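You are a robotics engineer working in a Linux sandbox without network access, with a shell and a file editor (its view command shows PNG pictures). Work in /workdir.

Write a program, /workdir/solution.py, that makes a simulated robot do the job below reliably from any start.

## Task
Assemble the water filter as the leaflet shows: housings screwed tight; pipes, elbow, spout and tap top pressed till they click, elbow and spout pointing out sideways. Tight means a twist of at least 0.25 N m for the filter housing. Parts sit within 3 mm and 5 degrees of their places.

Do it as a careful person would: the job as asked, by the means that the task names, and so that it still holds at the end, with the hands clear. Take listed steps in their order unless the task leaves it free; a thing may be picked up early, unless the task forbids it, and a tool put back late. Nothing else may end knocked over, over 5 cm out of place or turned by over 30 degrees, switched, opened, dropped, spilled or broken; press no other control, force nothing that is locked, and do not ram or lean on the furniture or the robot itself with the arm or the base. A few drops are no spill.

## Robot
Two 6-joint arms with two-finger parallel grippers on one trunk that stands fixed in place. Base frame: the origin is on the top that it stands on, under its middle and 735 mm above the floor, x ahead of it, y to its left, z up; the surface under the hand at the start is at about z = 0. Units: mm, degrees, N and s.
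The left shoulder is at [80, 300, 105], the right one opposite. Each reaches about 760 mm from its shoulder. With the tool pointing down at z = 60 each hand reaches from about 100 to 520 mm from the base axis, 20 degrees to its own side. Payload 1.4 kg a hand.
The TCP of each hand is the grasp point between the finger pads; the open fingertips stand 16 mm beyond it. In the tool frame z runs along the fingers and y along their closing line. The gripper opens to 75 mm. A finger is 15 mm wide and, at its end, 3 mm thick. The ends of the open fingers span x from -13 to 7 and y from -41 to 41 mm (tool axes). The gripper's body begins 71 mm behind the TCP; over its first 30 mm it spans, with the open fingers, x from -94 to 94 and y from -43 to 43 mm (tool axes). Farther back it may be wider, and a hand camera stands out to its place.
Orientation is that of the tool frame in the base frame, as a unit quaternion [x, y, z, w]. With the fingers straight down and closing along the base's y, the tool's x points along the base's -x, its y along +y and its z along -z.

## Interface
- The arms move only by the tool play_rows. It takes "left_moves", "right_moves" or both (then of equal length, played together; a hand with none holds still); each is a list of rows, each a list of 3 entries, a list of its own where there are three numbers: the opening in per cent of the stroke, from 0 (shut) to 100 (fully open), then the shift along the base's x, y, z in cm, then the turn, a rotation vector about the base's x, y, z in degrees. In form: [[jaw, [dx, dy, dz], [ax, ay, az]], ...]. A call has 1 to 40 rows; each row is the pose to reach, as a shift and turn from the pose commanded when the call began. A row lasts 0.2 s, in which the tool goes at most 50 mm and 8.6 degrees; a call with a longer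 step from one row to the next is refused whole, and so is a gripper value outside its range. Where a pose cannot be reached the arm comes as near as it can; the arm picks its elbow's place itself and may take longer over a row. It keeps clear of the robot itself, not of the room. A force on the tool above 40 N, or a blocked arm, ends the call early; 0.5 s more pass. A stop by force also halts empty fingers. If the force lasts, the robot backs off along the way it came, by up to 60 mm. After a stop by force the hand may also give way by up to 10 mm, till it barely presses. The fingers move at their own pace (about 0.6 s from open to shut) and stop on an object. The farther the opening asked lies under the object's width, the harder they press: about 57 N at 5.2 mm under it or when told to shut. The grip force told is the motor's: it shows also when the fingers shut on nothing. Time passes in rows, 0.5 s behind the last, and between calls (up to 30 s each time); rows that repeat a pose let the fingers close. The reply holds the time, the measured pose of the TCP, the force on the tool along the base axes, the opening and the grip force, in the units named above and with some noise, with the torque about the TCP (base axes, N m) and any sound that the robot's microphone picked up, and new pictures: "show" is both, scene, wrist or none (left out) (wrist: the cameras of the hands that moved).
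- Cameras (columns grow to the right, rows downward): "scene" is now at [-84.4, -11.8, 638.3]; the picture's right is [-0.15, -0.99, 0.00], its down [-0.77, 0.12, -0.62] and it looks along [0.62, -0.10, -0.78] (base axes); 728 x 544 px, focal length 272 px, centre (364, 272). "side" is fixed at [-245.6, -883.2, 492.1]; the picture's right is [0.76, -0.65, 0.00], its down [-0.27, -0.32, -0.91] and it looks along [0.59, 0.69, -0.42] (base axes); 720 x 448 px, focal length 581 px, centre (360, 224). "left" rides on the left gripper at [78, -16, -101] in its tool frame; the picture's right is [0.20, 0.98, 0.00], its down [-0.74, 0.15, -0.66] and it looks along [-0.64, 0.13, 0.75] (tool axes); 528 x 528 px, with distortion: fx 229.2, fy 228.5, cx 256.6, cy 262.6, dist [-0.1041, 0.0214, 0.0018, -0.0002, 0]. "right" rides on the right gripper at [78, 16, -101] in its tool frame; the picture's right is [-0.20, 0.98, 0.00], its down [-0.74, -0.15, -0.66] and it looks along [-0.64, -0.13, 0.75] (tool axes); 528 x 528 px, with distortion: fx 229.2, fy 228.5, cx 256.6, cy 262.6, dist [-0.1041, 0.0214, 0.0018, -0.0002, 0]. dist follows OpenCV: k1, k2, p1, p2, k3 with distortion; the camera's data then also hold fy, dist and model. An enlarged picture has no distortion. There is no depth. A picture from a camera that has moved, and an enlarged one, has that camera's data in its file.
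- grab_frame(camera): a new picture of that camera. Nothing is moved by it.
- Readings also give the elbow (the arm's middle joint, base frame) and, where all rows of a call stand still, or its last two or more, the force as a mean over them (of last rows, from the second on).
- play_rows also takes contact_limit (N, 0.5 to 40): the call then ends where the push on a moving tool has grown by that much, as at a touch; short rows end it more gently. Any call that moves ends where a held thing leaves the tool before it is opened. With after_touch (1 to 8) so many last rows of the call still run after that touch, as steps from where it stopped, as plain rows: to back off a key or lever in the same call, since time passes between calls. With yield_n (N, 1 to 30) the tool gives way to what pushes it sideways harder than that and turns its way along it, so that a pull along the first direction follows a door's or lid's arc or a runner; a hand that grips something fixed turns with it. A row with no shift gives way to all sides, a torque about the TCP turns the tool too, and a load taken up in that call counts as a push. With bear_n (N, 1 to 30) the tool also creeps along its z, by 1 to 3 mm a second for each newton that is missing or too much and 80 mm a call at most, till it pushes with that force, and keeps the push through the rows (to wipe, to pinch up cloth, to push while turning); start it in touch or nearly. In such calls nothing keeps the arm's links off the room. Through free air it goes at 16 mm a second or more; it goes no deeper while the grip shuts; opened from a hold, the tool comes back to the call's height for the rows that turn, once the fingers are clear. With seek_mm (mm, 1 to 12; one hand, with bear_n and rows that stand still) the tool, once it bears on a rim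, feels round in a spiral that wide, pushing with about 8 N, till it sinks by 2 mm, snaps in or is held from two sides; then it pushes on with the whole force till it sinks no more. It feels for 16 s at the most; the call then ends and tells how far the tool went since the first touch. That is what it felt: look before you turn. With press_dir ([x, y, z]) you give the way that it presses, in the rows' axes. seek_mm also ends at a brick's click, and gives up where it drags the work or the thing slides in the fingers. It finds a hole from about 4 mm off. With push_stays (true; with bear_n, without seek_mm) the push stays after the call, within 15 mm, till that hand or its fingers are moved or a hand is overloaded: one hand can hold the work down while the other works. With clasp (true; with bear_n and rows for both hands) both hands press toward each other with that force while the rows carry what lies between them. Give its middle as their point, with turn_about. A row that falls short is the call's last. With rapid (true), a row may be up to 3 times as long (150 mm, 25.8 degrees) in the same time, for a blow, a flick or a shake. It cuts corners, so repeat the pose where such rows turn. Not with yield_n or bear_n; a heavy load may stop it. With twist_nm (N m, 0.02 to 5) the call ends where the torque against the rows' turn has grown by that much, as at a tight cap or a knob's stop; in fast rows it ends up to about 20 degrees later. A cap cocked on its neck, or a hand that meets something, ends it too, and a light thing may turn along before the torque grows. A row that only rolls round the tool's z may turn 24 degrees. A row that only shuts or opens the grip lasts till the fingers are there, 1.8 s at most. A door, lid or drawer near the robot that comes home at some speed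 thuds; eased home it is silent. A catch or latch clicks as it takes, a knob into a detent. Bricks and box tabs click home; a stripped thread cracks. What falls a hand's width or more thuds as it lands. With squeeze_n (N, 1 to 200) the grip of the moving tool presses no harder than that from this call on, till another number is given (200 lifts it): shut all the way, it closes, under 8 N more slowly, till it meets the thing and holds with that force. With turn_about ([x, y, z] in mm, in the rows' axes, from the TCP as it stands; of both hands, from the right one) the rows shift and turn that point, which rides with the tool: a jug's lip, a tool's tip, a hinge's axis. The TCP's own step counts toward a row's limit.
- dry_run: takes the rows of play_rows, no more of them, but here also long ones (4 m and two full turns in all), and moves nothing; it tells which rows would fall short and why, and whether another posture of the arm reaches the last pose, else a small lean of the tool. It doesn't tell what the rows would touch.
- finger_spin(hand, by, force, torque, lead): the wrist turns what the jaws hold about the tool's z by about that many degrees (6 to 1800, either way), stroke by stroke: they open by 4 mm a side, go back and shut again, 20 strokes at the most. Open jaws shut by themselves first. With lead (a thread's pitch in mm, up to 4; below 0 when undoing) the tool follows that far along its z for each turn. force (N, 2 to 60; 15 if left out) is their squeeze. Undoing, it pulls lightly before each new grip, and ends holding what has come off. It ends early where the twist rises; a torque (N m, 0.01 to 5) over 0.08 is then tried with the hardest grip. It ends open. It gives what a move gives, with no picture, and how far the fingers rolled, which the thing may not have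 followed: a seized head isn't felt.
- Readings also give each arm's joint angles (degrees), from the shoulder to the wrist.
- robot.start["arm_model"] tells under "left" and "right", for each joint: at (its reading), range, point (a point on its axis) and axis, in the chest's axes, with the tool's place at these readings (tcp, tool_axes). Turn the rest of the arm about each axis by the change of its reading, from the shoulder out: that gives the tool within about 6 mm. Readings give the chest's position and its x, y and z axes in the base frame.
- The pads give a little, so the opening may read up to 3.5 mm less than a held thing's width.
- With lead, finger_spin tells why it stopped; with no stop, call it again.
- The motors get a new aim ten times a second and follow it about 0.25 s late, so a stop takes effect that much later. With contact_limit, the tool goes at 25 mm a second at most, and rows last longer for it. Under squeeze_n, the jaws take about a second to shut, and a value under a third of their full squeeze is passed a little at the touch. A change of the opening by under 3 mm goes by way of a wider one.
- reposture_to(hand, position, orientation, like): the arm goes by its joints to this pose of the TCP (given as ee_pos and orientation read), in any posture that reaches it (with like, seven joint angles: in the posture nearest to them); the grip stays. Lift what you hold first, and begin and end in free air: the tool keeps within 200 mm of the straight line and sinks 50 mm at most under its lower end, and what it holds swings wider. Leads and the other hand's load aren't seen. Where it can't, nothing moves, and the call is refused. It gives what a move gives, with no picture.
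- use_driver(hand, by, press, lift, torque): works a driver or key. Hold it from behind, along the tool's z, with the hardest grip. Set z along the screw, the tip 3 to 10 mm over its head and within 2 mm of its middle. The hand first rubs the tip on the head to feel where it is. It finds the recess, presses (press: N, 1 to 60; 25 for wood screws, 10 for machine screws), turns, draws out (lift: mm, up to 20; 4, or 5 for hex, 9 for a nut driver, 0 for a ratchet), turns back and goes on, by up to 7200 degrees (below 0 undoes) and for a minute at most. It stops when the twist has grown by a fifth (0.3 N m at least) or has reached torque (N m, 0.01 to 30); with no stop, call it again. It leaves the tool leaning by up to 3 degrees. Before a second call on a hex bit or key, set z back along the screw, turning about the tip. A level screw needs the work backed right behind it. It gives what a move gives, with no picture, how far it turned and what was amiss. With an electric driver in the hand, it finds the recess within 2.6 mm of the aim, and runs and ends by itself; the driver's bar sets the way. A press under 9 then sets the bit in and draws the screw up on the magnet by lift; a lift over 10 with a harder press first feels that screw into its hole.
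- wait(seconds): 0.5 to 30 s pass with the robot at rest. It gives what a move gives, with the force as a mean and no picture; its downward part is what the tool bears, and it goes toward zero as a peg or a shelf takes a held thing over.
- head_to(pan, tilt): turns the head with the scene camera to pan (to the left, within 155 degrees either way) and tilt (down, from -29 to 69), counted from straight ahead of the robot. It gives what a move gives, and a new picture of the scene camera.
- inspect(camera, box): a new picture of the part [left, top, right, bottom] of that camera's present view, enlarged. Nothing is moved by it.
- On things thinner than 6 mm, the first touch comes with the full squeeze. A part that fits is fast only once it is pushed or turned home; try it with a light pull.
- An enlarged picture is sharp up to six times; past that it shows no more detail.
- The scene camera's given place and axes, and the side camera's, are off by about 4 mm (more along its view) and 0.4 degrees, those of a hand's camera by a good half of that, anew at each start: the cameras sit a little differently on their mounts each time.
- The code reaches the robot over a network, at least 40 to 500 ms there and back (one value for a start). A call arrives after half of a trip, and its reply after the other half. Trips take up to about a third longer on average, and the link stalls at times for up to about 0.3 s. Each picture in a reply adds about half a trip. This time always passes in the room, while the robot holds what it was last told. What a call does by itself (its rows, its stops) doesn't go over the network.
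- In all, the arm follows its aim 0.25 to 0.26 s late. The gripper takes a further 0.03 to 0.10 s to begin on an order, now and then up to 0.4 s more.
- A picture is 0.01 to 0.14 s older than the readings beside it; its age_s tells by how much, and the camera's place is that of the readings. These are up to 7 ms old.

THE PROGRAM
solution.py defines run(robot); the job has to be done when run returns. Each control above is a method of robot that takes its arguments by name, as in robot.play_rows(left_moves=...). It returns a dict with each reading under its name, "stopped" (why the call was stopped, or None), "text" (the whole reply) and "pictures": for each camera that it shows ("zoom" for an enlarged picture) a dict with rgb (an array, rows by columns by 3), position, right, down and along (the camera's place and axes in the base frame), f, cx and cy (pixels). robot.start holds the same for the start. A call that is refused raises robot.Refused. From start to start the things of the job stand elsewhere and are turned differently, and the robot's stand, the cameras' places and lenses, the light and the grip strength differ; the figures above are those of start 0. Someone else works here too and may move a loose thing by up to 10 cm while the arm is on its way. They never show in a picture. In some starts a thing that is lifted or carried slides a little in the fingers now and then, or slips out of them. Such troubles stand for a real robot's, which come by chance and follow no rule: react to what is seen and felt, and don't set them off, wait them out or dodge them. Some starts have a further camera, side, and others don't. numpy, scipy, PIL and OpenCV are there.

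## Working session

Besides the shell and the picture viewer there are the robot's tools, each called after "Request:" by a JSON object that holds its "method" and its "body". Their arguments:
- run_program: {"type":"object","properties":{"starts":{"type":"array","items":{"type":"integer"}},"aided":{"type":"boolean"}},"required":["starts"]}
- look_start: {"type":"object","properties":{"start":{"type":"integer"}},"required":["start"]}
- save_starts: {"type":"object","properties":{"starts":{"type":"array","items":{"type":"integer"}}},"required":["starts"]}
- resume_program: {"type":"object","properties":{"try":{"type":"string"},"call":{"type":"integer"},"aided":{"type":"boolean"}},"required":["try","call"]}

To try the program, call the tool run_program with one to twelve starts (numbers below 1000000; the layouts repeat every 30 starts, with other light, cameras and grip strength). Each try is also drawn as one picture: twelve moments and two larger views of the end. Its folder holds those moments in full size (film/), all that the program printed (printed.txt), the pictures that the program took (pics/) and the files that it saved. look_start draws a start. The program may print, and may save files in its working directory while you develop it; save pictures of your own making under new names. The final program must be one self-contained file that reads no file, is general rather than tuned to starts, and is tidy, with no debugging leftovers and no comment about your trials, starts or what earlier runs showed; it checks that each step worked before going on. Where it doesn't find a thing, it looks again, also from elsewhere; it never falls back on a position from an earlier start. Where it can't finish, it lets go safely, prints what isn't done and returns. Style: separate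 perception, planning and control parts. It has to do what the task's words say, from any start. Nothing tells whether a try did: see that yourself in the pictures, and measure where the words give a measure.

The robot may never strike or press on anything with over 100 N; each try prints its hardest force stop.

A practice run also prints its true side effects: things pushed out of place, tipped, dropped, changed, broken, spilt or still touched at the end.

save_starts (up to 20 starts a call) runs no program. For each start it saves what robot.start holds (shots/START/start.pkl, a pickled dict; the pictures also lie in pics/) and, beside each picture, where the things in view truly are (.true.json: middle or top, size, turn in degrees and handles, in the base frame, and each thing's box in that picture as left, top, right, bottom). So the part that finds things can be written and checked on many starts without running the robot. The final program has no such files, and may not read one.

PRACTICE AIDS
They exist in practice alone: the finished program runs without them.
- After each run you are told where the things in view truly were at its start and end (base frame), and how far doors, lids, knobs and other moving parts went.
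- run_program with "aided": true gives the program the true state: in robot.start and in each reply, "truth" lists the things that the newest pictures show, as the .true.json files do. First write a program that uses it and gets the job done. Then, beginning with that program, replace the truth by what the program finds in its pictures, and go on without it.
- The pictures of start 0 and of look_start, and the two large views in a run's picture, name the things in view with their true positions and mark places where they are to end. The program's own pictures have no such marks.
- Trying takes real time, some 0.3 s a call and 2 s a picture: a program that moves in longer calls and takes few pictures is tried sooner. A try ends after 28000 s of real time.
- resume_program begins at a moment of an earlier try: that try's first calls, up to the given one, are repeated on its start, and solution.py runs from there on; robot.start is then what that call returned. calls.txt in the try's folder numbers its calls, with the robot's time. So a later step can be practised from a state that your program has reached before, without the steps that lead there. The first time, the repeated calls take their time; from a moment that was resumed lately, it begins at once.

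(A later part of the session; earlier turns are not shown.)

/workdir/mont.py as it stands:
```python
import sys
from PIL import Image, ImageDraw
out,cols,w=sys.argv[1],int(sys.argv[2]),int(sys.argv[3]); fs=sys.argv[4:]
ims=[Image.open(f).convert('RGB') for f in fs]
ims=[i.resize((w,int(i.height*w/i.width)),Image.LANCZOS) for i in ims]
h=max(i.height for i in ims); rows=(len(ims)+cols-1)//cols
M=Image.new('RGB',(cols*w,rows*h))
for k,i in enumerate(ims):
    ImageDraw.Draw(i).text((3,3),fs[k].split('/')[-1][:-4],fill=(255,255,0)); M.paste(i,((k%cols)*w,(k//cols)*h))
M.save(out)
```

View /workdir/v/m.png

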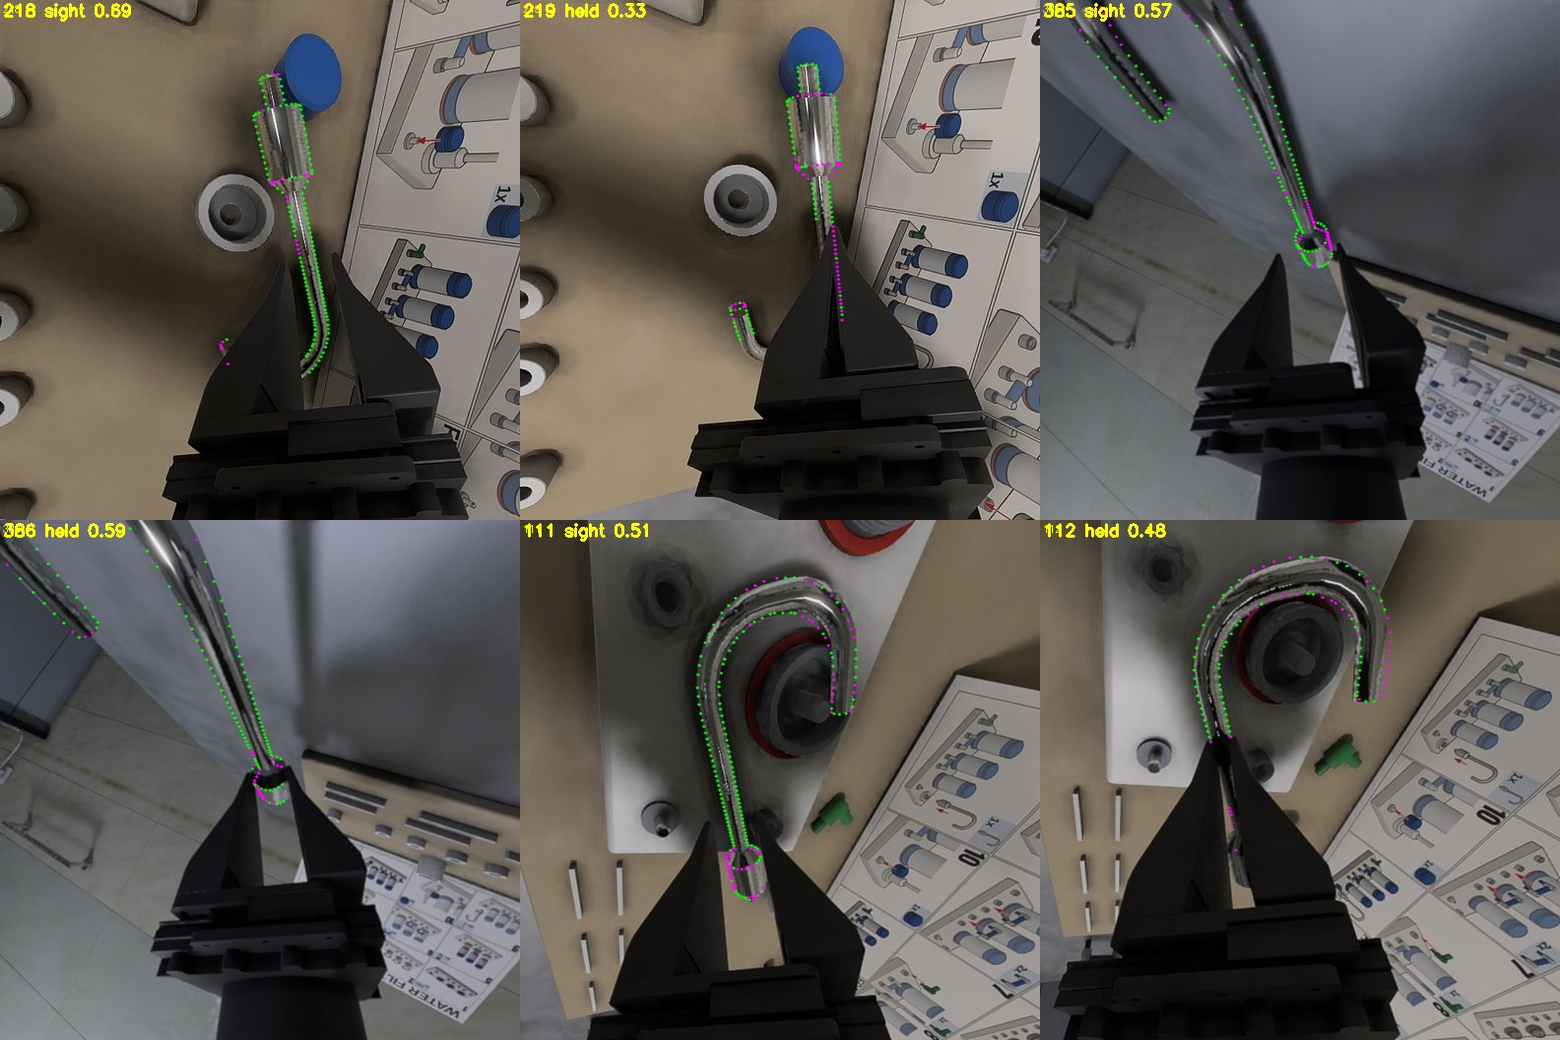

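```bash
cd /workdir && for f in runs/01[3-9]_start*/log.txt; do o=$(awk '/^STEP 16/{p=1} /^STEP 17/{p=0} p' $f | grep -E "^  leg|onward|held [0-9]|LOST|heard|entered|TROUBLE" | grep -v "no way to bring" | sed -e 's/\[call.*//' -e 's/; the commanded pose is now the measured one//' -e 's/#[0-9]*$//' | awk '/held/{if(h){next}; h=1; print; next} {h=0; print}' | cut -c1-125 | head -14); if [ -n "$o" ]; then echo "== $f"; echo "$o"; fi; done | head -190
```

```text
== runs/014_start0/log.txt
   held 0.04 [-3.98 -0.48 1.28] [1.51 -3.11 -2.49] 
 TROUBLE the top guide is not to be seen in the fingers 
   held 0.06 [-0.36 -0.76 -2.98] [0.59 -6.49 -2.18] 
 TROUBLE the top guide is not to be seen in the fingers 
   held 0.06 [-2.85 -0.65 -1.52] [1.77 -4.71 -3.22] 
 TROUBLE the top guide is not to be seen in the fingers 
   held 0.04 [-3.87 0.48 0.79] [2.66 -3.84 -2.81] 
 TROUBLE the top guide is not to be seen in the fingers 
   held 0.06 [-1.40 -0.09 -1.92] [0.11 -6.40 -3.07] 
 TROUBLE the top guide is not to be seen in the fingers 
   held 0.06 [-1.55 -0.47 -1.79] [0.24 -7.98 -2.93] 
 TROUBLE the top guide is not to be seen in the fingers 
   held 0.06 [-3.43 -1.34 -1.04] [0.78 -4.03 -3.57] 
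 TROUBLE the top guide is not to be seen in the fingers 
== runs/014_start1/log.txt
   held 0.14 [2.17 -0.32 1.65] [3.56 -4.85 -0.30] 
 TROUBLE the top guide is not to be seen in the fingers 
   held 0.14 [2.99 -0.09 0.26] [-2.41 -4.31 -4.47] 
 TROUBLE the top guide is not to be seen in the fingers 
   held 0.14 [3.15 -1.12 0.68] [1.37 2.16 -3.56] 
 TROUBLE the top guide is not to be seen in the fingers 
   held 0.14 [2.80 -0.82 0.62] [0.57 -1.65 -4.77] 
 TROUBLE the top guide is not to be seen in the fingers 
   held 0.15 [0.35 -0.52 3.59] [-3.95 0.62 -5.68] 
 TROUBLE the top guide is not to be seen in the fingers 
   held 0.16 [1.25 0.02 2.09] [-3.26 -1.88 -4.51] 
 TROUBLE the top guide is not to be seen in the fingers 
   held 0.16 [0.63 -0.11 2.84] [-4.85 -1.68 -6.72] 
 TROUBLE the top guide is not to be seen in the fingers 
== runs/014_start2/log.txt
   held 0.17 [6.21 0.40 -0.99] [-2.36 8.59 2.17] 
 TROUBLE the top guide is not to be seen in the fingers 
   held 0.15 [5.37 0.21 -0.78] [-0.74 7.97 0.34] 
 TROUBLE the top guide is not to be seen in the fingers 
   held 0.14 [5.69 0.17 -1.09] [-0.41 8.06 -0.19] 
 TROUBLE the top guide is not to be seen in the fingers 
   held 0.15 [6.76 -0.47 -1.89] [-0.58 8.72 1.25] 
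 TROUBLE the top guide is not to be seen in the fingers 
   held 0.14 [4.60 0.07 -0.74] [-0.56 6.97 0.41] 
 TROUBLE the top guide is not to be seen in the fingers 
   held 0.13 [3.60 0.58 0.29] [-1.18 6.06 1.20] 
 TROUBLE the top guide is not to be seen in the fingers 
   held 0.14 [4.25 0.10 -0.28] [-0.43 6.83 0.55] 
 TROUBLE the top guide is not to be seen in the fingers 
== runs/014_start9/log.txt
  leg left 5.49 final tilt 37 > 60 w 10.00 at [432.1 -74.3 38.1] 
  leg left 18.46 stop tilt 30 > 30 w 10.00 at [458.4 -82.2 20.7] 
  leg left 7.14 final tilt 29 > 60 w 10.00 at [454.1 -80.1 20.9] 
   held 0.43 [1.29 -0.49 0.86] [0.18 0.70 0.70] 
  onward 1.97 final
   held 0.50 [0.21 0.66 -0.37] [-0.62 0.10 -0.35] 
  entered [0.93 -0.89 12.6] of 14.00
   TEXT 1134 (heard: snap)
== runs/015_start0/log.txt
  leg left 29.38 stop tilt 42 > 42 w 24.00 at [534.7 -57.1 21.8] 
 TROUBLE the fingers met something on their way 
  leg left 29.42 stop tilt 41 > 42 w 10.00 at [530.5 -56.7 21.9] 
   held 0.55 [-1.23 0.75 1.17] [0.48 -1.53 -1.11] 
  onward 35.28 stop [403.6 337.8 26.4] [0.00 1.00 -0.05]
   held 0.59 [0.06 -0.59 -0.46] [-0.25 -0.15 0.58] 
  leg left 27.63 stop tilt 33 > 59 w 10.00 at [428.2 249.3 21.7] 
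   held 0.63 [0.34 -2.27 -1.01] [-3.13 -0.41 0.07] 
  onward 24.99 stop [172.8 -143.3 41.0] [0.02 0.01 1.00]
   held 0.51 [0.07 1.20 1.61] [0.48 0.97 -1.11] 
  entered [0.88 3.35 10.6] of 14.00
  leg left 15.37 stop tilt 46 > 44 w 10.00 at [196.3 -150.5 130.4] 
 TROUBLE the fingers met something on their way 
  leg left 21.28 stop tilt 46 > 44 w 10.00 at [196.4 -148.7 130.5] 
== runs/015_start1/log.txt
  leg right 20.51 stop tilt 30 > 60 w 10.00 at [390.4 -169.6 25.6] 
   held 0.47 [-0.65 1.09 4.44] [7.01 -5.46 -4.12] 
  onward 36.69 stop [381.1 -35.7 45.4] [0.00 -0.00 1.00]
   held 0.46 [-0.72 -0.41 1.49] [0.08 -0.44 0.23] 
  entered [0.97 -0.61 7.81] of 14.00
  leg right 25.71 stop tilt 60 > 60 w 10.00 at [355.0 -36.0 134.3] 
   held 0.48 [-0.80 0.62 -1.39] [0.10 -2.22 -0.75] 
  onward 23.90 stop [381.2 -35.7 45.5] [0.00 0.00 1.00]
   held 0.44 [0.01 0.57 1.90] [0.57 0.54 0.35] 
  entered [1.53 -0.53 13.0] of 14.00
  leg right 14.45 stop tilt 45 > 45 w 10.00 at [382.7 -9.66 134.3] 
   held 0.47 [-0.76 0.44 -0.69] [-0.12 -1.53 0.36] 
  onward 12.90 stop [381.6 -35.9 45.5] [-0.00 0.00 1.00]
   held 0.38 [0.45 0.97 -1.13] [1.43 0.02 -0.66] 
== runs/015_start15/log.txt
  leg right 5.46 final tilt 11 > 75 w 10.00 at [215.8 -74.3 17.2] 
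   held 0.42 [0.19 1.21 0.41] [0.47 -0.09 0.04] 
  onward 3.77 final [406.6 64.2 51.3] [0.00 0.00 1.00]
   held 0.55 [0.42 -0.87 -0.58] [-0.37 -1.64 -0.17] 
  entered [-0.87 -0.82 13.5] of 14.00
   held 0.53 [0.41 0.12 0.03] [-0.08 0.43 -0.58] 
  entered [-1.67 -1.16 13.8] of 14.00
   TEXT 984 (heard: snap)
== runs/015_start2/log.txt
  leg right 3.25 final tilt 33 > 60 w 10.00 at [349.7 -451.6 9.12] 
   held 0.44 [0.26 0.58 -3.54] [1.69 0.06 -0.02] 
  onward 1.69 final [382.1 -33.1 45.3] [-0.01 -0.01 1.00]
   held 0.45 [0.73 -1.21 1.85] [-0.78 -0.23 0.13] 
  entered [-0.40 0.85 11.6] of 14.00
   TEXT 923 (heard: snap)
== runs/015_start3/log.txt
  leg right 17.21 stop tilt 35 > 76 w 10.00 at [384.1 -650.6 18.6] 
   held 0.46 [-1.07 -0.23 -1.95] [-1.07 1.16 0.52] 
  onward 13.61 stop [436.0 -106.3 46.6] [-0.00 -0.01 1.00]
   held 0.42 [-0.05 1.46 1.87] [-0.11 -1.23 0.10] 
  entered [-0.37 0.41 11.2] of 14.00
   TEXT 777 (heard: snap)
  leg right 3.56 final tilt 45 > 46 w 10.00 at [420.9 -84.0 135.3] 
   TEXT 786 (heard: pop)
   held 0.63 [0.43 0.63 3.20] [0.89 -1.57 1.58] 
  onward 1.03 final [435.7 -105.3 46.5] [0.02 0.00 1.00]
   held 0.51 [1.21 0.56 -4.24] [1.10 -1.19 0.85] 
  entered [0.06 0.17 11.5] of 14.00
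   TEXT 794 (heard: snap)
== runs/015_start4/log.txt
  leg right 16.44 stop tilt 62 > 60 w 24.00 at [250.0 -7.08 79.9] 
 TROUBLE the spout is not where it was 
  leg right 16.44 stop tilt 62 > 60 w 24.00 at [249.0 -6.48 81.3] 
  leg right 17.90 stop tilt 53 > 61 w 10.00 at [245.5 -26.9 58.5] 
  leg left 8.12 final tilt 35 > 60 w 10.00 at [260.1 122.4 41.7] 
 TROUBLE the spout is not where it was 
  leg left 6.08 final tilt 65 > 75 w 10.00 at [260.5 -17.1 63.2] 
  leg right 10.07 final tilt 30 > 90 w 10.00 at [499.6 -62.3 54.6] 
 TROUBLE the spout is not where it was 
  leg right 13.03 stop tilt 55 > 39 w 10.00 at [253.5 -27.9 71.8] 
  leg left 23.52 stop tilt 28 > 21 w 10.00 at [230.5 489.2 12.2] 
 TROUBLE the spout is not where it was 
  leg right 16.44 stop tilt 62 > 60 w 24.00 at [249.1 -6.43 81.1] 
 TROUBLE the spout is not where it was 
== runs/015_start5/log.txt
  leg left 13.53 stop tilt 14 > 3 w 24.00 at [187.2 166.8 12.9] 
   held 0.50 [0.19 0.69 -0.92] [1.53 -0.32 0.01] 
  onward 10.50 stop [493.6 451.2 26.4] [0.00 -1.00 -0.05]
   held 0.39 [-1.15 0.30 0.62] [0.01 -0.43 -0.52] 
  leg left 3.19 final tilt 33 > 60 w 10.00 at [429.9 520.1 21.7] 
   held 0.52 [0.01 -0.17 -0.40] [0.82 0.72 -0.16] 
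  onward 1.60 final [384.7 68.5 46.6] [0.00 -0.00 1.00]
   held 0.47 [0.35 -0.20 1.11] [-1.58 0.58 -0.08] 
  entered [0.34 0.99 11.7] of 14.00
   TEXT 840 (heard: snap)
== runs/015_start7/log.txt
  leg right 15.69 stop tilt 36 > 39 w 10.00 at [406.9 -191.3 29.3] 
   held 0.36 [-1.00 0.66 2.59] [0.34 -0.72 0.55] 
  onward 12.63 stop [403.9 271.9 23.8] [0.06 1.00 0.01]
   held 0.45 [0.74 -0.29 1.85] [1.36 1.15 -0.56] 
  leg left 3.44 final tilt 32 > 59 w 10.00 at [336.7 206.1 22.3] 
  leg left 6.19 final tilt 38 > 60 w 10.00 at [340.7 207.0 20.3] 
  leg left 5.74 final tilt 32 > 59 w 10.00 at [341.9 206.8 20.7] 
   held 0.49 [0.83 -0.53 -0.11] [-2.54 -0.30 -1.27] 
  onward 1.74 final [403.3 41.8 46.2] [0.01 0.01 1.00]
   held 0.55 [0.43 0.10 1.85] [-1.96 0.70 -0.74] 
  entered [0.37 0.48 12.2] of 14.00
   held 0.54 [-0.15 -0.03 0.36] [0.05 0.29 -0.00] 
  entered [-0.35 -1.32 12.6] of 14.00
   held 0.53 [0.15 0.13 0.22] [-0.38 0.22 -0.09] 
== runs/015_start8/log.txt
  leg right 4.82 final tilt 31 > 60 w 10.00 at [442.1 -412.1 19.0] 
   held 0.41 [-1.96 0.04 -2.94] [-0.96 -1.24 -0.30] 
  onward 4.29 final [373.0 -135.1 46.1] [0.00 -0.00 1.00]
   held 0.40 [-4.02 -1.63 1.05] [-26.6 44.5 -3.97] 
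 TROUBLE the spout has moved in the fingers 
   held 0.51 [-0.83 -0.51 -1.55] [-6.38 -1.47 1.57] 
  onward 7.11 stop [322.7 321.5 36.1] [-0.95 -0.08 0.31]
   held 0.41 [1.47 0.05 0.50] [-0.84 0.02 0.17] 
  leg left 11.04 final tilt 31 > 90 w 10.00 at [413.8 342.3 21.0] 
  leg left 15.36 stop tilt 7 > 3 w 10.00 at [411.7 339.6 18.8] 
   held 0.53 [0.52 0.81 2.63] [5.33 -3.66 1.31] 
  onward 5.33 final [373.3 -134.9 45.9] [-0.00 -0.00 1.00]
   held 0.51 [0.08 0.40 1.08] [3.03 1.24 -0.94] 
  entered [-0.50 0.03 14.5] of 14.00
== runs/015_start9/log.txt
  leg left 9.71 final tilt 86 > 61 w 10.00 at [689.2 343.2 43.6] 
 TROUBLE the spout is not where it was 
  leg left 15.42 stop tilt 30 > 30 w 10.00 at [454.7 -78.2 21.4] 
  leg left 7.04 final tilt 30 > 60 w 10.00 at [456.8 -80.5 20.6] 
  leg left 17.85 stop tilt 30 > 30 w 10.00 at [461.5 -82.4 21.8] 
  leg left 8.35 final tilt 39 > 60 w 10.00 at [455.0 -78.3 24.6] 
   held 0.42 [5.13 -0.58 0.90] [-2.52 -2.04 -0.50] 
  onward 1.78 final [373.2 -15.1 47.9] [0.02 0.01 1.00]
   held 0.49 [0.57 -0.29 -0.36] [-2.42 0.36 -1.36] 
  entered [1.20 1.05 7.70] of 14.00
   TEXT 596 (heard: snap)
== runs/016_start1/log.txt
  leg right 16.06 stop tilt 30 > 60 w 10.00 at [390.3 -169.7 25.5] 
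   held 0.40 [1.45 0.92 3.23] [0.07 -1.44 0.40] 
  onward 15.72 stop [383.4 -36.7 47.1] [-0.00 0.00 1.00]
   held 0.35 [-0.86 -0.81 1.58] [0.79 0.55 0.45] 
  entered [1.51 -0.81 13.2] of 14.00
   held 0.39 [0.20 0.00 0.17] [0.20 0.32 0.08] 
  entered [-0.80 1.44 13.8] of 14.00
```

```bash
cd /workdir && awk '/^STEP 11/{p=1} /^STEP 12/{p=0} p' runs/019_start4/log.txt | grep -v "glide\|look prior\|tiles\|^survey\|drift" | sed -e 's/ cpu.*//' | cut -c1-170 | sed -n 18,110p
```

```text
   sight 0.37 chi 1 [-1.03 0.93 -0.41] [0.18 0.02 0.04] #239
  at [-1.79 -2.40 119.1]
 TROUBLE the housing does not come to stand over its place [call 722 t 1664
   slipped? (0.34 0.34 0.28 0.28)
   held 0.34 [0.08 -0.21 -0.37] [0.06 -0.15 0.01] #248
  onward 0.30 final [373.5 -157.1 51.7] [-0.00 0.00 1.00]
   slipped? (0.31 0.31 0.25 0.25 0.19 0.19 0.19 0.19)
   held 0.31 [-0.09 0.02 0.83] [-0.08 0.47 0.10] #249
   sight 0.49 chi 2 [-1.38 1.14 0.20] [0.13 0.14 0.18] #250
  at [1.76 -3.80 110.2]
 TROUBLE the housing does not come to stand over its place [call 746 t 1711
   held 0.37 [0.18 0.20 -0.76] [-0.10 -0.34 0.00] #259
  onward 7.00 stop [130.0 -82.1 0.00] [0.00 0.00 1.00]
   slipped? (0.34 0.34 0.28 0.28)
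   held 0.34 [-0.52 1.47 0.27] [-0.08 -0.29 0.01] #260
  leg right 0.84 final tilt 45 > 45 w 54.80 at [130.9 -81.7 59.5] [call 769 t 1748
   sight 0.36 chi 1 [-0.38 -0.01 -0.03] [0.42 -0.44 -0.01] #261
   sight 0.42 chi 0 [-1.35 0.31 0.14] [0.33 1.46 0.00] #262
   examined housing (0.83 0.96) moved [-1.47 -1.46 3.83] 1.36
   gripped 54.20 of 54.80
   slipped? (0.35 0.35 0.29 0.29)
   held 0.35 [-0.01 0.28 2.12] [0.76 -1.52 -0.78] #263
  onward 0.28 final [373.2 -156.7 51.8] [0.00 0.00 1.00]
   slipped? (0.31 0.31 0.16 0.16 0.10 0.10 0.11 0.10)
   held 0.31 [-0.79 0.07 0.59] [0.22 0.98 -0.19] #264
   sight 0.72 chi 1 [0.53 -0.01 -0.15] [0.07 0.01 -0.15] #265
  at [1.66 -2.56 119.5]
 TROUBLE the housing does not come to stand over its place [call 787 t 1792
   slipped? (0.34 0.34 0.28 0.28)
   held 0.34 [0.86 -0.14 -0.75] [0.33 -0.54 0.68] #274
  onward 5.28 final [373.3 -156.7 51.7] [-0.00 0.00 1.00]
   slipped? (0.31 0.31 0.24 0.24 0.18 0.19 0.19 0.09)
   held 0.31 [-0.23 0.21 0.62] [-0.19 0.19 0.09] #275
   sight 0.47 chi 2 [-0.48 1.13 -0.07] [0.08 0.11 0.26] #276
  at [2.83 -7.14 111.4]
   slipped? (0.26 0.26 0.26 0.26 0.20 0.19 0.19 0.19)
   held 0.26 [-0.11 -0.05 -0.16] [0.04 0.34 -0.02] #277
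   sight 0.55 chi 1 [0.21 -0.19 0.58] [0.02 -0.02 -0.07] #278
  at [2.05 -2.47 14.5]
   head cost 1.95
  entered [0.06 -1.23 10.6] of 13.20
  down [0.04 -1.12 10.5]
  push 5.00 [-1.67 -2.42 9.33] read [-1.10 -0.90 8.00] 54.20
  push 5.00 [-3.29 -1.06 9.22] read [1.00 0.50 9.90] 54.20
  stroke right 1.90 157.50 tilt 15.00 z 91.83
   sight 0.62 chi 1 [-0.46 0.11 0.02] [0.09 0.00 -0.17] #279
   gripped 54.40 of 54.80
   TEXT 825 (stopped in row 6 (right hand): the torque grew by the amount asked; the commanded pose is now the measured one)
   twist 0.30 [-0.21 0.14 0.08] [-0.24 -0.09 -1.75] [0.07 0.00 0.11] 54.20
   twist 0.45 [0.05 0.26 -0.03] [-0.05 0.20 -3.15] [0.07 0.06 0.06] 54.20
   twist 0.60 [1.16 -1.31 0.29] [0.04 0.11 -3.54] [0.04 0.00 0.11] 54.20
   TEXT 831 (stopped in row 5 (right hand): the torque grew by the amount asked; the commanded pose is now the measured one)
   twist 0.30 [0.20 -0.68 0.03] [-0.16 0.12 -0.15] [0.12 -0.16 0.35] 54.20
   twist 0.45 [-0.20 0.31 0.00] [0.06 -0.11 -0.10] [0.16 -0.05 0.54] 54.20
   twist 0.60 [0.02 -0.49 0.09] [-0.10 -0.01 -0.24] [0.12 -0.09 0.69] 54.20
  wound 43.91 True axis [-0.39 -0.35 -0.00] [call 836 t 1876
 TROUBLE the housing jams before it is down [call 839 t 1881
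  stroke right 2.15 150.00 tilt 15.00 z 91.83
   sight 0.66 chi 1 [0.59 1.21 0.10] [0.03 0.15 0.05] #288
   gripped 54.80 of 54.80
   TEXT 858 (stopped in row 2 (right hand): the torque grew by the amount asked; the commanded pose is now the measured one)
   twist 0.30 [0.26 -0.31 0.04] [-0.27 0.12 -0.70] [0.22 -0.13 0.25] 54.80
   twist 0.45 [0.11 -0.38 -0.38] [0.03 0.07 -0.64] [0.05 -0.45 0.31] 54.80
   twist 0.60 [-0.16 0.52 -0.12] [-0.19 0.11 -1.99] [0.06 -0.55 0.26] 54.80
   TEXT 864 (stopped in row 7 (right hand): the torque grew by the amount asked; the commanded pose is now the measured one)
   twist 0.30 [0.35 -0.70 0.02] [-0.18 -0.02 -0.42] [0.07 -0.02 0.33] 54.80
   twist 0.45 [0.08 -0.18 0.01] [-0.04 0.03 -0.90] [0.10 -0.16 0.36] 54.80
   twist 0.60 [-0.01 -0.05 0.01] [-0.02 0.06 -1.37] [0.05 -0.27 0.45] 54.80
  wound 84.85 True axis [-0.48 -0.44 0.00] [call 869 t 1935
 TROUBLE the housing jams before it is down [call 872 t 1941
  stroke right 2.23 142.50 tilt 15.00 z 122.07
   sight 0.72 chi 1 [-0.23 0.09 -0.36] [0.14 0.10 0.07] #297
   gripped 55.40 of 54.80
   TEXT 893 (stopped in row 2 (right hand): the torque grew by the amount asked; the commanded pose is now the measured one)
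   twist 0.30 [0.15 -0.89 0.08] [-0.17 0.07 -0.18] [0.02 0.36 0.33] 55.40
   twist 0.45 [0.01 -0.19 0.09] [-0.09 -0.05 -0.18] [0.04 0.26 0.47] 55.40
   twist 0.60 [0.09 -0.41 0.10] [0.06 0.02 -0.89] [-0.15 0.62 0.56] 55.40
  wound 88.55 True axis [-0.08 -0.02 0.00] [call 898 t 1986
 TROUBLE the housing jams before it is down [call 901 t 1990
  stroke right 2.54 150.00 tilt 45.00 z 111.00
   sight 0.61 chi 1 [-2.43 0.73 -0.16] [-0.16 0.11 0.19] #306
   gripped 54.40 of 54.80
   TEXT 920 (stopped in row 2 (right hand): the torque grew by the amount asked; the commanded pose is now the measured one)
   twist 0.30 [0.20 -0.33 0.23] [-0.03 -0.02 -0.27] [0.01 0.15 0.35] 54.40
   twist 0.45 [0.07 -0.32 -0.17] [-0.06 0.08 -0.34] [0.05 -0.02 0.33] 54.40
   twist 0.60 [-0.02 0.07 -0.06] [0.13 0.02 -0.47] [-0.02 0.05 0.44] 54.40
  wound 93.21 True axis [-0.06 -0.04 0.00] [call 925 t 2026
 TROUBLE the housing jams before it is down [call 928 t 2030
  stroke right 2.65 120.00 tilt 15.00 z 91.83
   sight 0.64 chi 1 [1.69 -0.66 0.04] [-0.08 0.19 -0.17] #315
   gripped 55.40 of 54.80
   TEXT 947 (stopped in row 2 (right hand): the torque grew by the amount asked; the commanded pose is now the measured one)
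   twist 0.30 [0.12 -0.57 -0.07] [-0.21 -0.03 -0.05] [-0.02 0.10 0.30] 55.40
```

```bash
cd /workdir && awk '/^STEP 9/{p=1} /^STEP 11/{p=0} p' runs/019_start15/log.txt | grep -v "glide\|look prior\|tiles\|^survey\|drift\|slipped?" | sed -e 's/ cpu.*//' -e 's/; the commanded pose is now the measured one//'| cut -c1-150 | awk '/twist 0.30|twist 0.45/{next} {print}' | sed -n 14,112p
```

```text
  onward 7.94 final [651.6 65.1 52.6] [0.00 0.00 1.00]
   held 0.41 [0.30 0.48 0.12] [0.03 0.07 -0.06] #244
  at [1.42 -2.46 124.3]
 TROUBLE the housing does not come to stand over its place [call 583 t 1312
   held 0.37 [0.19 -0.16 -0.01] [-0.05 -0.03 0.06] #253
  onward 7.00 stop [295.0 106.2 12.0] [0.00 0.00 1.00]
   held 0.35 [-0.37 0.10 0.16] [0.04 0.15 -0.17] #254
  leg left 6.02 final tilt 75 > 75 w 54.80 at [519.6 220.0 72.4] [call 606 t 1352
   sight 0.52 chi 0 [-0.00 -0.02 0.01] [-0.01 0.11 0.03] #255
   examined housing (1.18) moved [-1.71 -0.09 -0.21] 0.74
   gripped 55.20 of 54.80
   held 0.45 [-0.73 1.32 0.31] [0.17 0.08 -0.60] #256
  onward 4.11 final [651.6 65.1 52.6] [0.00 0.00 1.00]
   held 0.48 [-0.60 0.35 -0.34] [-0.08 -0.06 0.24] #257
  at [6.05 -1.56 115.1]
   held 0.46 [1.18 -0.11 0.05] [0.04 0.02 -0.16] #258
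  at [1.67 0.16 14.9]
   head cost 0.89
  entered [-0.07 0.31 11.7] of 13.20
  push 3.50 [-2.12 -1.36 8.32] read [2.10 -1.00 4.70] 55.20
  stroke left 17.20 45.00 tilt 75.00 z 112.17
   gripped 55.20 of 54.80
   turn 41.66 lag 0.34 [-0.11 -0.13 0.16] 55.20
  wound 41.66 False axis [0.55 -0.10 0.00] [call 632 t 1416
   gripped 54.80 of 54.80
   turn 41.97 lag 0.03 [-0.20 -0.23 0.15] 54.90
  wound 83.62 False axis [0.96 -0.06 0.00] [call 636 t 1426
   gripped 54.70 of 54.80
   TEXT 640 (stopped in row 5 (left hand): the torque grew by the amount asked)
   twist 0.60 [-0.74 -1.48 -0.26] [0.07 0.03 -0.60] [-0.01 0.19 0.37] 54.70
  wound 105.28 True axis [0.79 -0.07 0.00] [call 645 t 1442
 TROUBLE the housing jams before it is down [call 648 t 1447
  stroke left 22.20 45.00 tilt 75.00 z 112.17
   gripped 54.40 of 54.80
   turn 41.49 lag 0.51 [-0.33 -0.32 0.11] 54.40
  wound 146.77 False axis [0.68 -0.18 0.00] [call 667 t 1480
   gripped 55.00 of 54.80
   turn 41.28 lag 0.72 [-0.16 -0.13 0.16] 55.00
  wound 188.05 False axis [1.17 -0.20 0.00] [call 671 t 1490
   gripped 55.00 of 54.80
   turn 41.49 lag 0.51 [0.31 -0.06 0.17] 55.00
  wound 229.54 False axis [1.80 -0.20 0.01] [call 675 t 1500
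   gripped 55.80 of 54.80
   turn 42.04 lag -0.04 [-0.29 -0.21 0.10] 55.80
  wound 271.58 False axis [1.71 -0.28 0.01] [call 679 t 1509
   gripped 55.20 of 54.80
   turn 41.45 lag 0.55 [-0.26 -0.16 0.09] 55.20
  wound 313.02 False axis [1.47 -0.24 0.01] [call 683 t 1519
   gripped 54.90 of 54.80
   turn 41.54 lag 0.46 [-0.11 -0.13 0.09] 54.90
  wound 354.57 False axis [1.56 -0.18 0.01] [call 687 t 1529
   gripped 54.70 of 54.80
   turn 41.91 lag 0.09 [-0.17 -0.19 0.13] 54.70
  wound 396.48 False axis [1.91 -0.02 0.01] [call 691 t 1539
   gripped 54.90 of 54.80
   TEXT 695 (stopped in row 5 (left hand): the torque grew by the amount asked)
   twist 0.60 [-1.09 -2.39 0.40] [0.04 0.05 -0.89] [-0.05 0.11 0.23] 54.90
  wound 421.25 True axis [1.21 -0.06 0.01] [call 700 t 1556
 TROUBLE the housing jams before it is down [call 703 t 1561
  stroke left 27.20 45.00 tilt 75.00 z 112.17
   gripped 54.80 of 54.80
   turn 41.67 lag 0.33 [-0.32 -0.16 0.15] 54.80
  wound 462.92 False axis [0.66 -0.23 0.00] [call 722 t 1594
   gripped 54.70 of 54.80
   turn 41.88 lag 0.12 [-0.35 -0.19 0.13] 54.70
  wound 504.81 False axis [1.23 -0.26 0.01] [call 726 t 1604
   gripped 55.10 of 54.80
   turn 41.43 lag 0.57 [-0.18 -0.09 0.12] 55.10
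  wound 546.23 False axis [1.31 -0.24 0.01] [call 730 t 1614
   gripped 55.40 of 54.80
   TEXT 734 (stopped in row 4 (left hand): the torque grew by the amount asked)
   twist 0.60 [-0.28 -0.68 0.33] [-0.12 0.04 -0.91] [-0.19 0.13 0.15] 55.50
  wound 565.69 True axis [1.58 -0.29 0.01] [call 739 t 1630
 TROUBLE the housing jams before it is down [call 742 t 1635
  stroke left 32.20 45.00 tilt 75.00 z 112.17
   gripped 55.30 of 54.80
   turn 41.17 lag 0.83 [-0.21 -0.09 0.13] 55.30
  wound 606.86 False axis [0.46 -0.14 0.00] [call 761 t 1669
   gripped 55.50 of 54.80
   turn 41.46 lag 0.54 [-0.13 -0.03 0.07] 55.50
  wound 648.31 False axis [0.64 -0.11 0.00] [call 765 t 1679
   gripped 55.00 of 54.80
   turn 41.57 lag 0.43 [-0.05 -0.03 0.18] 55.00
  wound 689.88 False axis [0.94 -0.16 0.00] [call 769 t 1688
   gripped 54.70 of 54.80
   TEXT 773 (stopped in row 4 (left hand): the torque grew by the amount asked)
   twist 0.60 [-0.25 -0.39 0.32] [0.08 0.09 -0.66] [-0.01 0.08 0.38] 54.70
  wound 710.44 True axis [1.03 -0.26 0.00] [call 778 t 1704
 TROUBLE the housing jams before it is down [call 781 t 1709
  stroke left 37.20 45.00 tilt 75.00 z 112.17
FAILED 9
STEP 10 housing [call 797 t 1736
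  leg left 2.89 final tilt 60 > 60 w 54.80 at [295.6 106.1 71.5] [call 797 t 1736
   sight 0.38 chi 2 [-0.42 2.03 1.60] [0.29 0.37 1.08] #291
   not there True #292
   sight 0.36 chi 0 [-0.01 -0.05 0.07] [0.06 -0.03 -3.07] #293
   examined housing (0.72 0.10 0.83) moved [-1.23 -2.71 3.57] 0.48
   gripped 54.60 of 54.80
   held 0.33 [3.53 1.04 -1.07] [0.63 -0.39 -0.23] #294
```

```bash
cd /workdir && python3 mont.py v/m.png 3 520 runs/019_start4/dbg/277.jpg runs/019_start4/dbg/278.jpg runs/019_start4/dbg/279.jpg runs/019_start4/dbg/288.jpg runs/019_start4/dbg/306.jpg runs/019_start4/dbg/315.jpg
```

```text
(no output)
```

View /workdir/v/m.png

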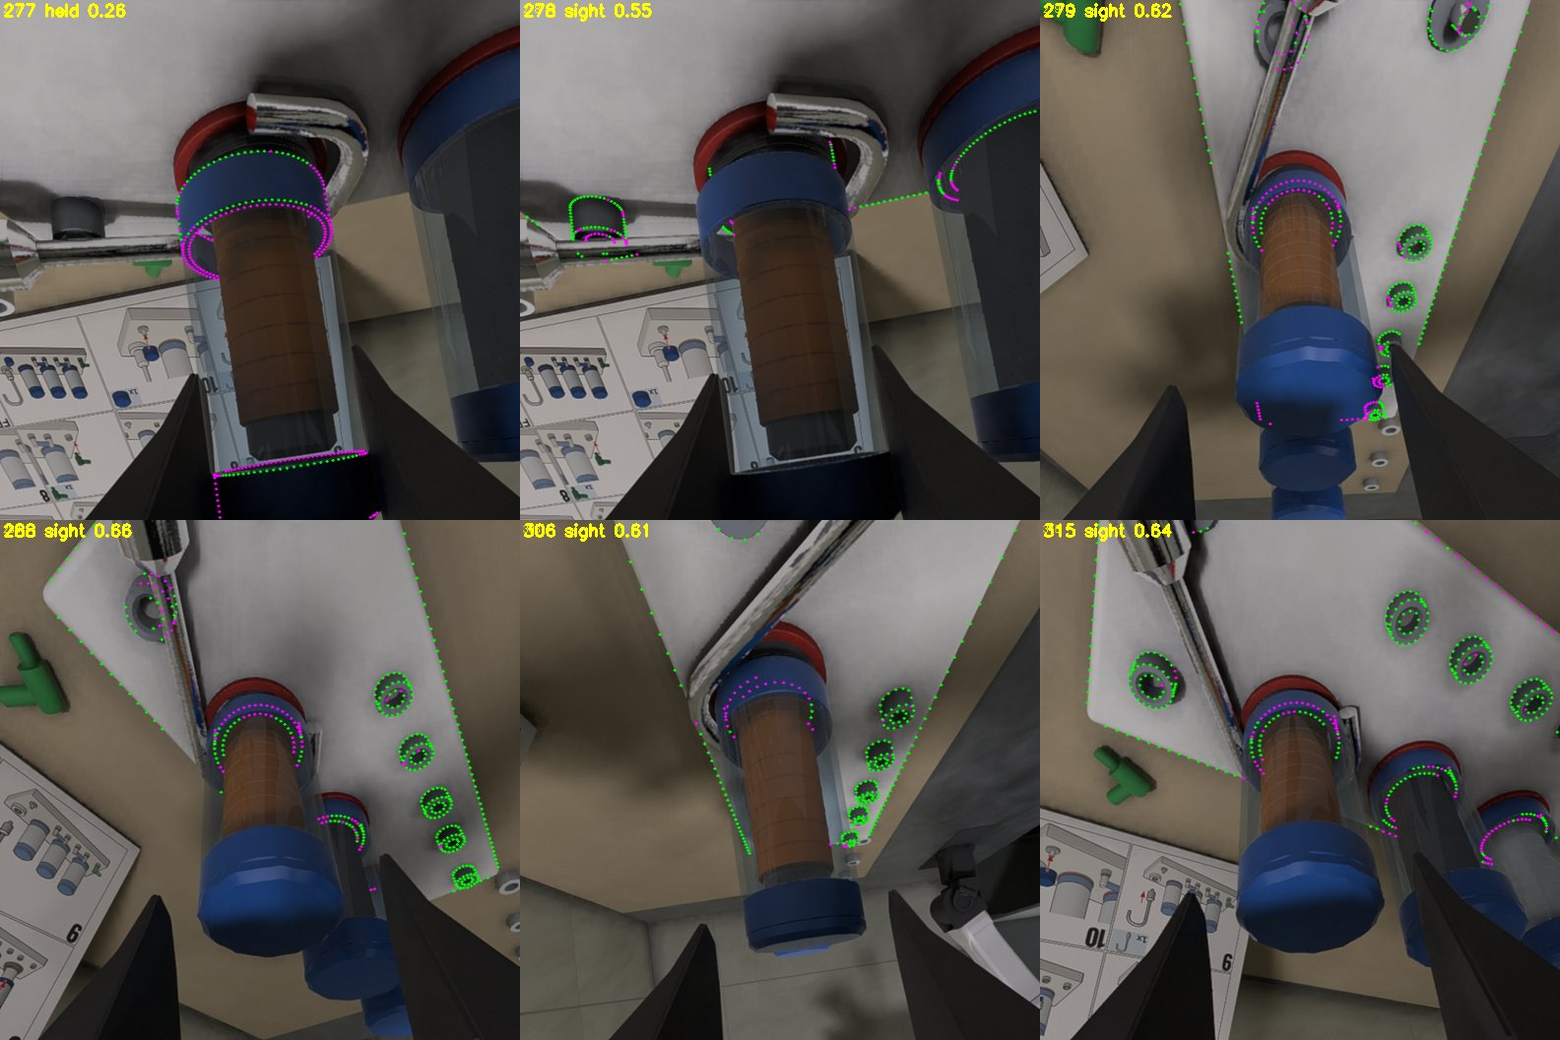

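```bash
cd /workdir && awk '/^STEP 3/{p=0} p||NR==1{p=1; print} /^STEP 3/{exit}' runs/019_start4/log.txt | grep -v "glide\|look prior\|tiles\|drift\|slipped?\|   sight" | sed -e 's/ cpu.*//' -e 's/; the commanded pose is now the measured one//'| cut -c1-330 | awk '/^STEP 0/{q=1} /^STEP 2/{q=0} !q' | head -60; ls runs/019_start4/film | head -20
```

```text
survey (hous[500,271,73]0.57 hous[432,169,74]0.53 hous[508,23,73]0.53 oran[149,172,17]0.82 seal[268,-322,22]0.87 seal[268,-407,22]0.86 elbo[472,-246,18]0.69 link[493,-524,29]0.72 link[265,-588,17]0.64 tap[183,-339,11]0.79 whit[189,317,50]0.79 blac[469,-171,61]0.65 spou[223,-484,34]0.55 top[164,95,11]0.83 top[252,326,24]0.62 top[
   examined trim ring (1.23) moved [0.22 -5.02 -1.88] 5.62
STEP 2 seal ring [call 87 t 239
  leg right 3.34 final tilt 24 > 15 w 59.00 at [268.3 -498.4 36.6] [call 87 t 239
   examined seal ring (1.08) moved [-0.82 6.89 -12.9] 35.41
   gripped 57.00 of 59.00
   held 0.61 [0.40 -0.37 -0.86] [4.78 1.93 1.25] #39
  onward 1.39 final [373.7 -159.5 53.0] [0.00 -0.01 -1.00]
 TROUBLE there is no free way for the right arm [call 95 t 258
survey (hous[500,271,73]0.57 hous[432,169,74]0.53 hous[508,23,73]0.53 oran[149,172,17]0.82 elbo[472,-246,18]0.69 link[493,-524,29]0.72 link[265,-588,17]0.64 tap[183,-339,11]0.79 whit[189,317,50]0.79 blac[469,-171,61]0.65 top[164,95,11]0.83 top[252,326,24]0.62 top[326,370,12]0.58 trim[367,-554,15]0.46) missing (spout)
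   held 0.54 [1.33 -0.17 0.43] [0.23 0.55 0.03] #48
  onward 1.35 final [373.6 -159.5 48.4] [-0.00 -0.01 1.00]
   held 0.69 [-1.57 0.33 -0.72] [0.10 -1.73 0.02] #49
  at [0.03 -1.70 26.8]
   held 0.69 [-0.15 0.07 0.20] [0.30 -0.13 0.08] #51
  at [-0.23 -0.72 20.0]
   head cost 1.00
  entered [0.27 -0.98 13.8] of 16.90
  down [-0.20 -0.65 5.00]
  SITS seal  0.80 [0.42 -0.12 -0.84 0.37] free 0.81 [0.44 -0.10 -1.00 0.49] z 0.80 [-1.07 0.15] #54
00_0s.png
01_114s.png
02_253s.png
03_444s.png
04_752s.png
05_1015s.png
06_1352s.png
07_1721s.png
08_2075s.png
09_2408s.png
10_2570s.png
11_2676s.png
```

```bash
cd /workdir && python3 mont.py v/m.png 3 520 runs/019_start4/dbg/036.jpg runs/019_start4/dbg/037.jpg runs/019_start4/dbg/038.jpg runs/019_start4/dbg/039.jpg runs/019_start4/dbg/048.jpg runs/019_start4/dbg/051.jpg
```

```text
(no output)
```

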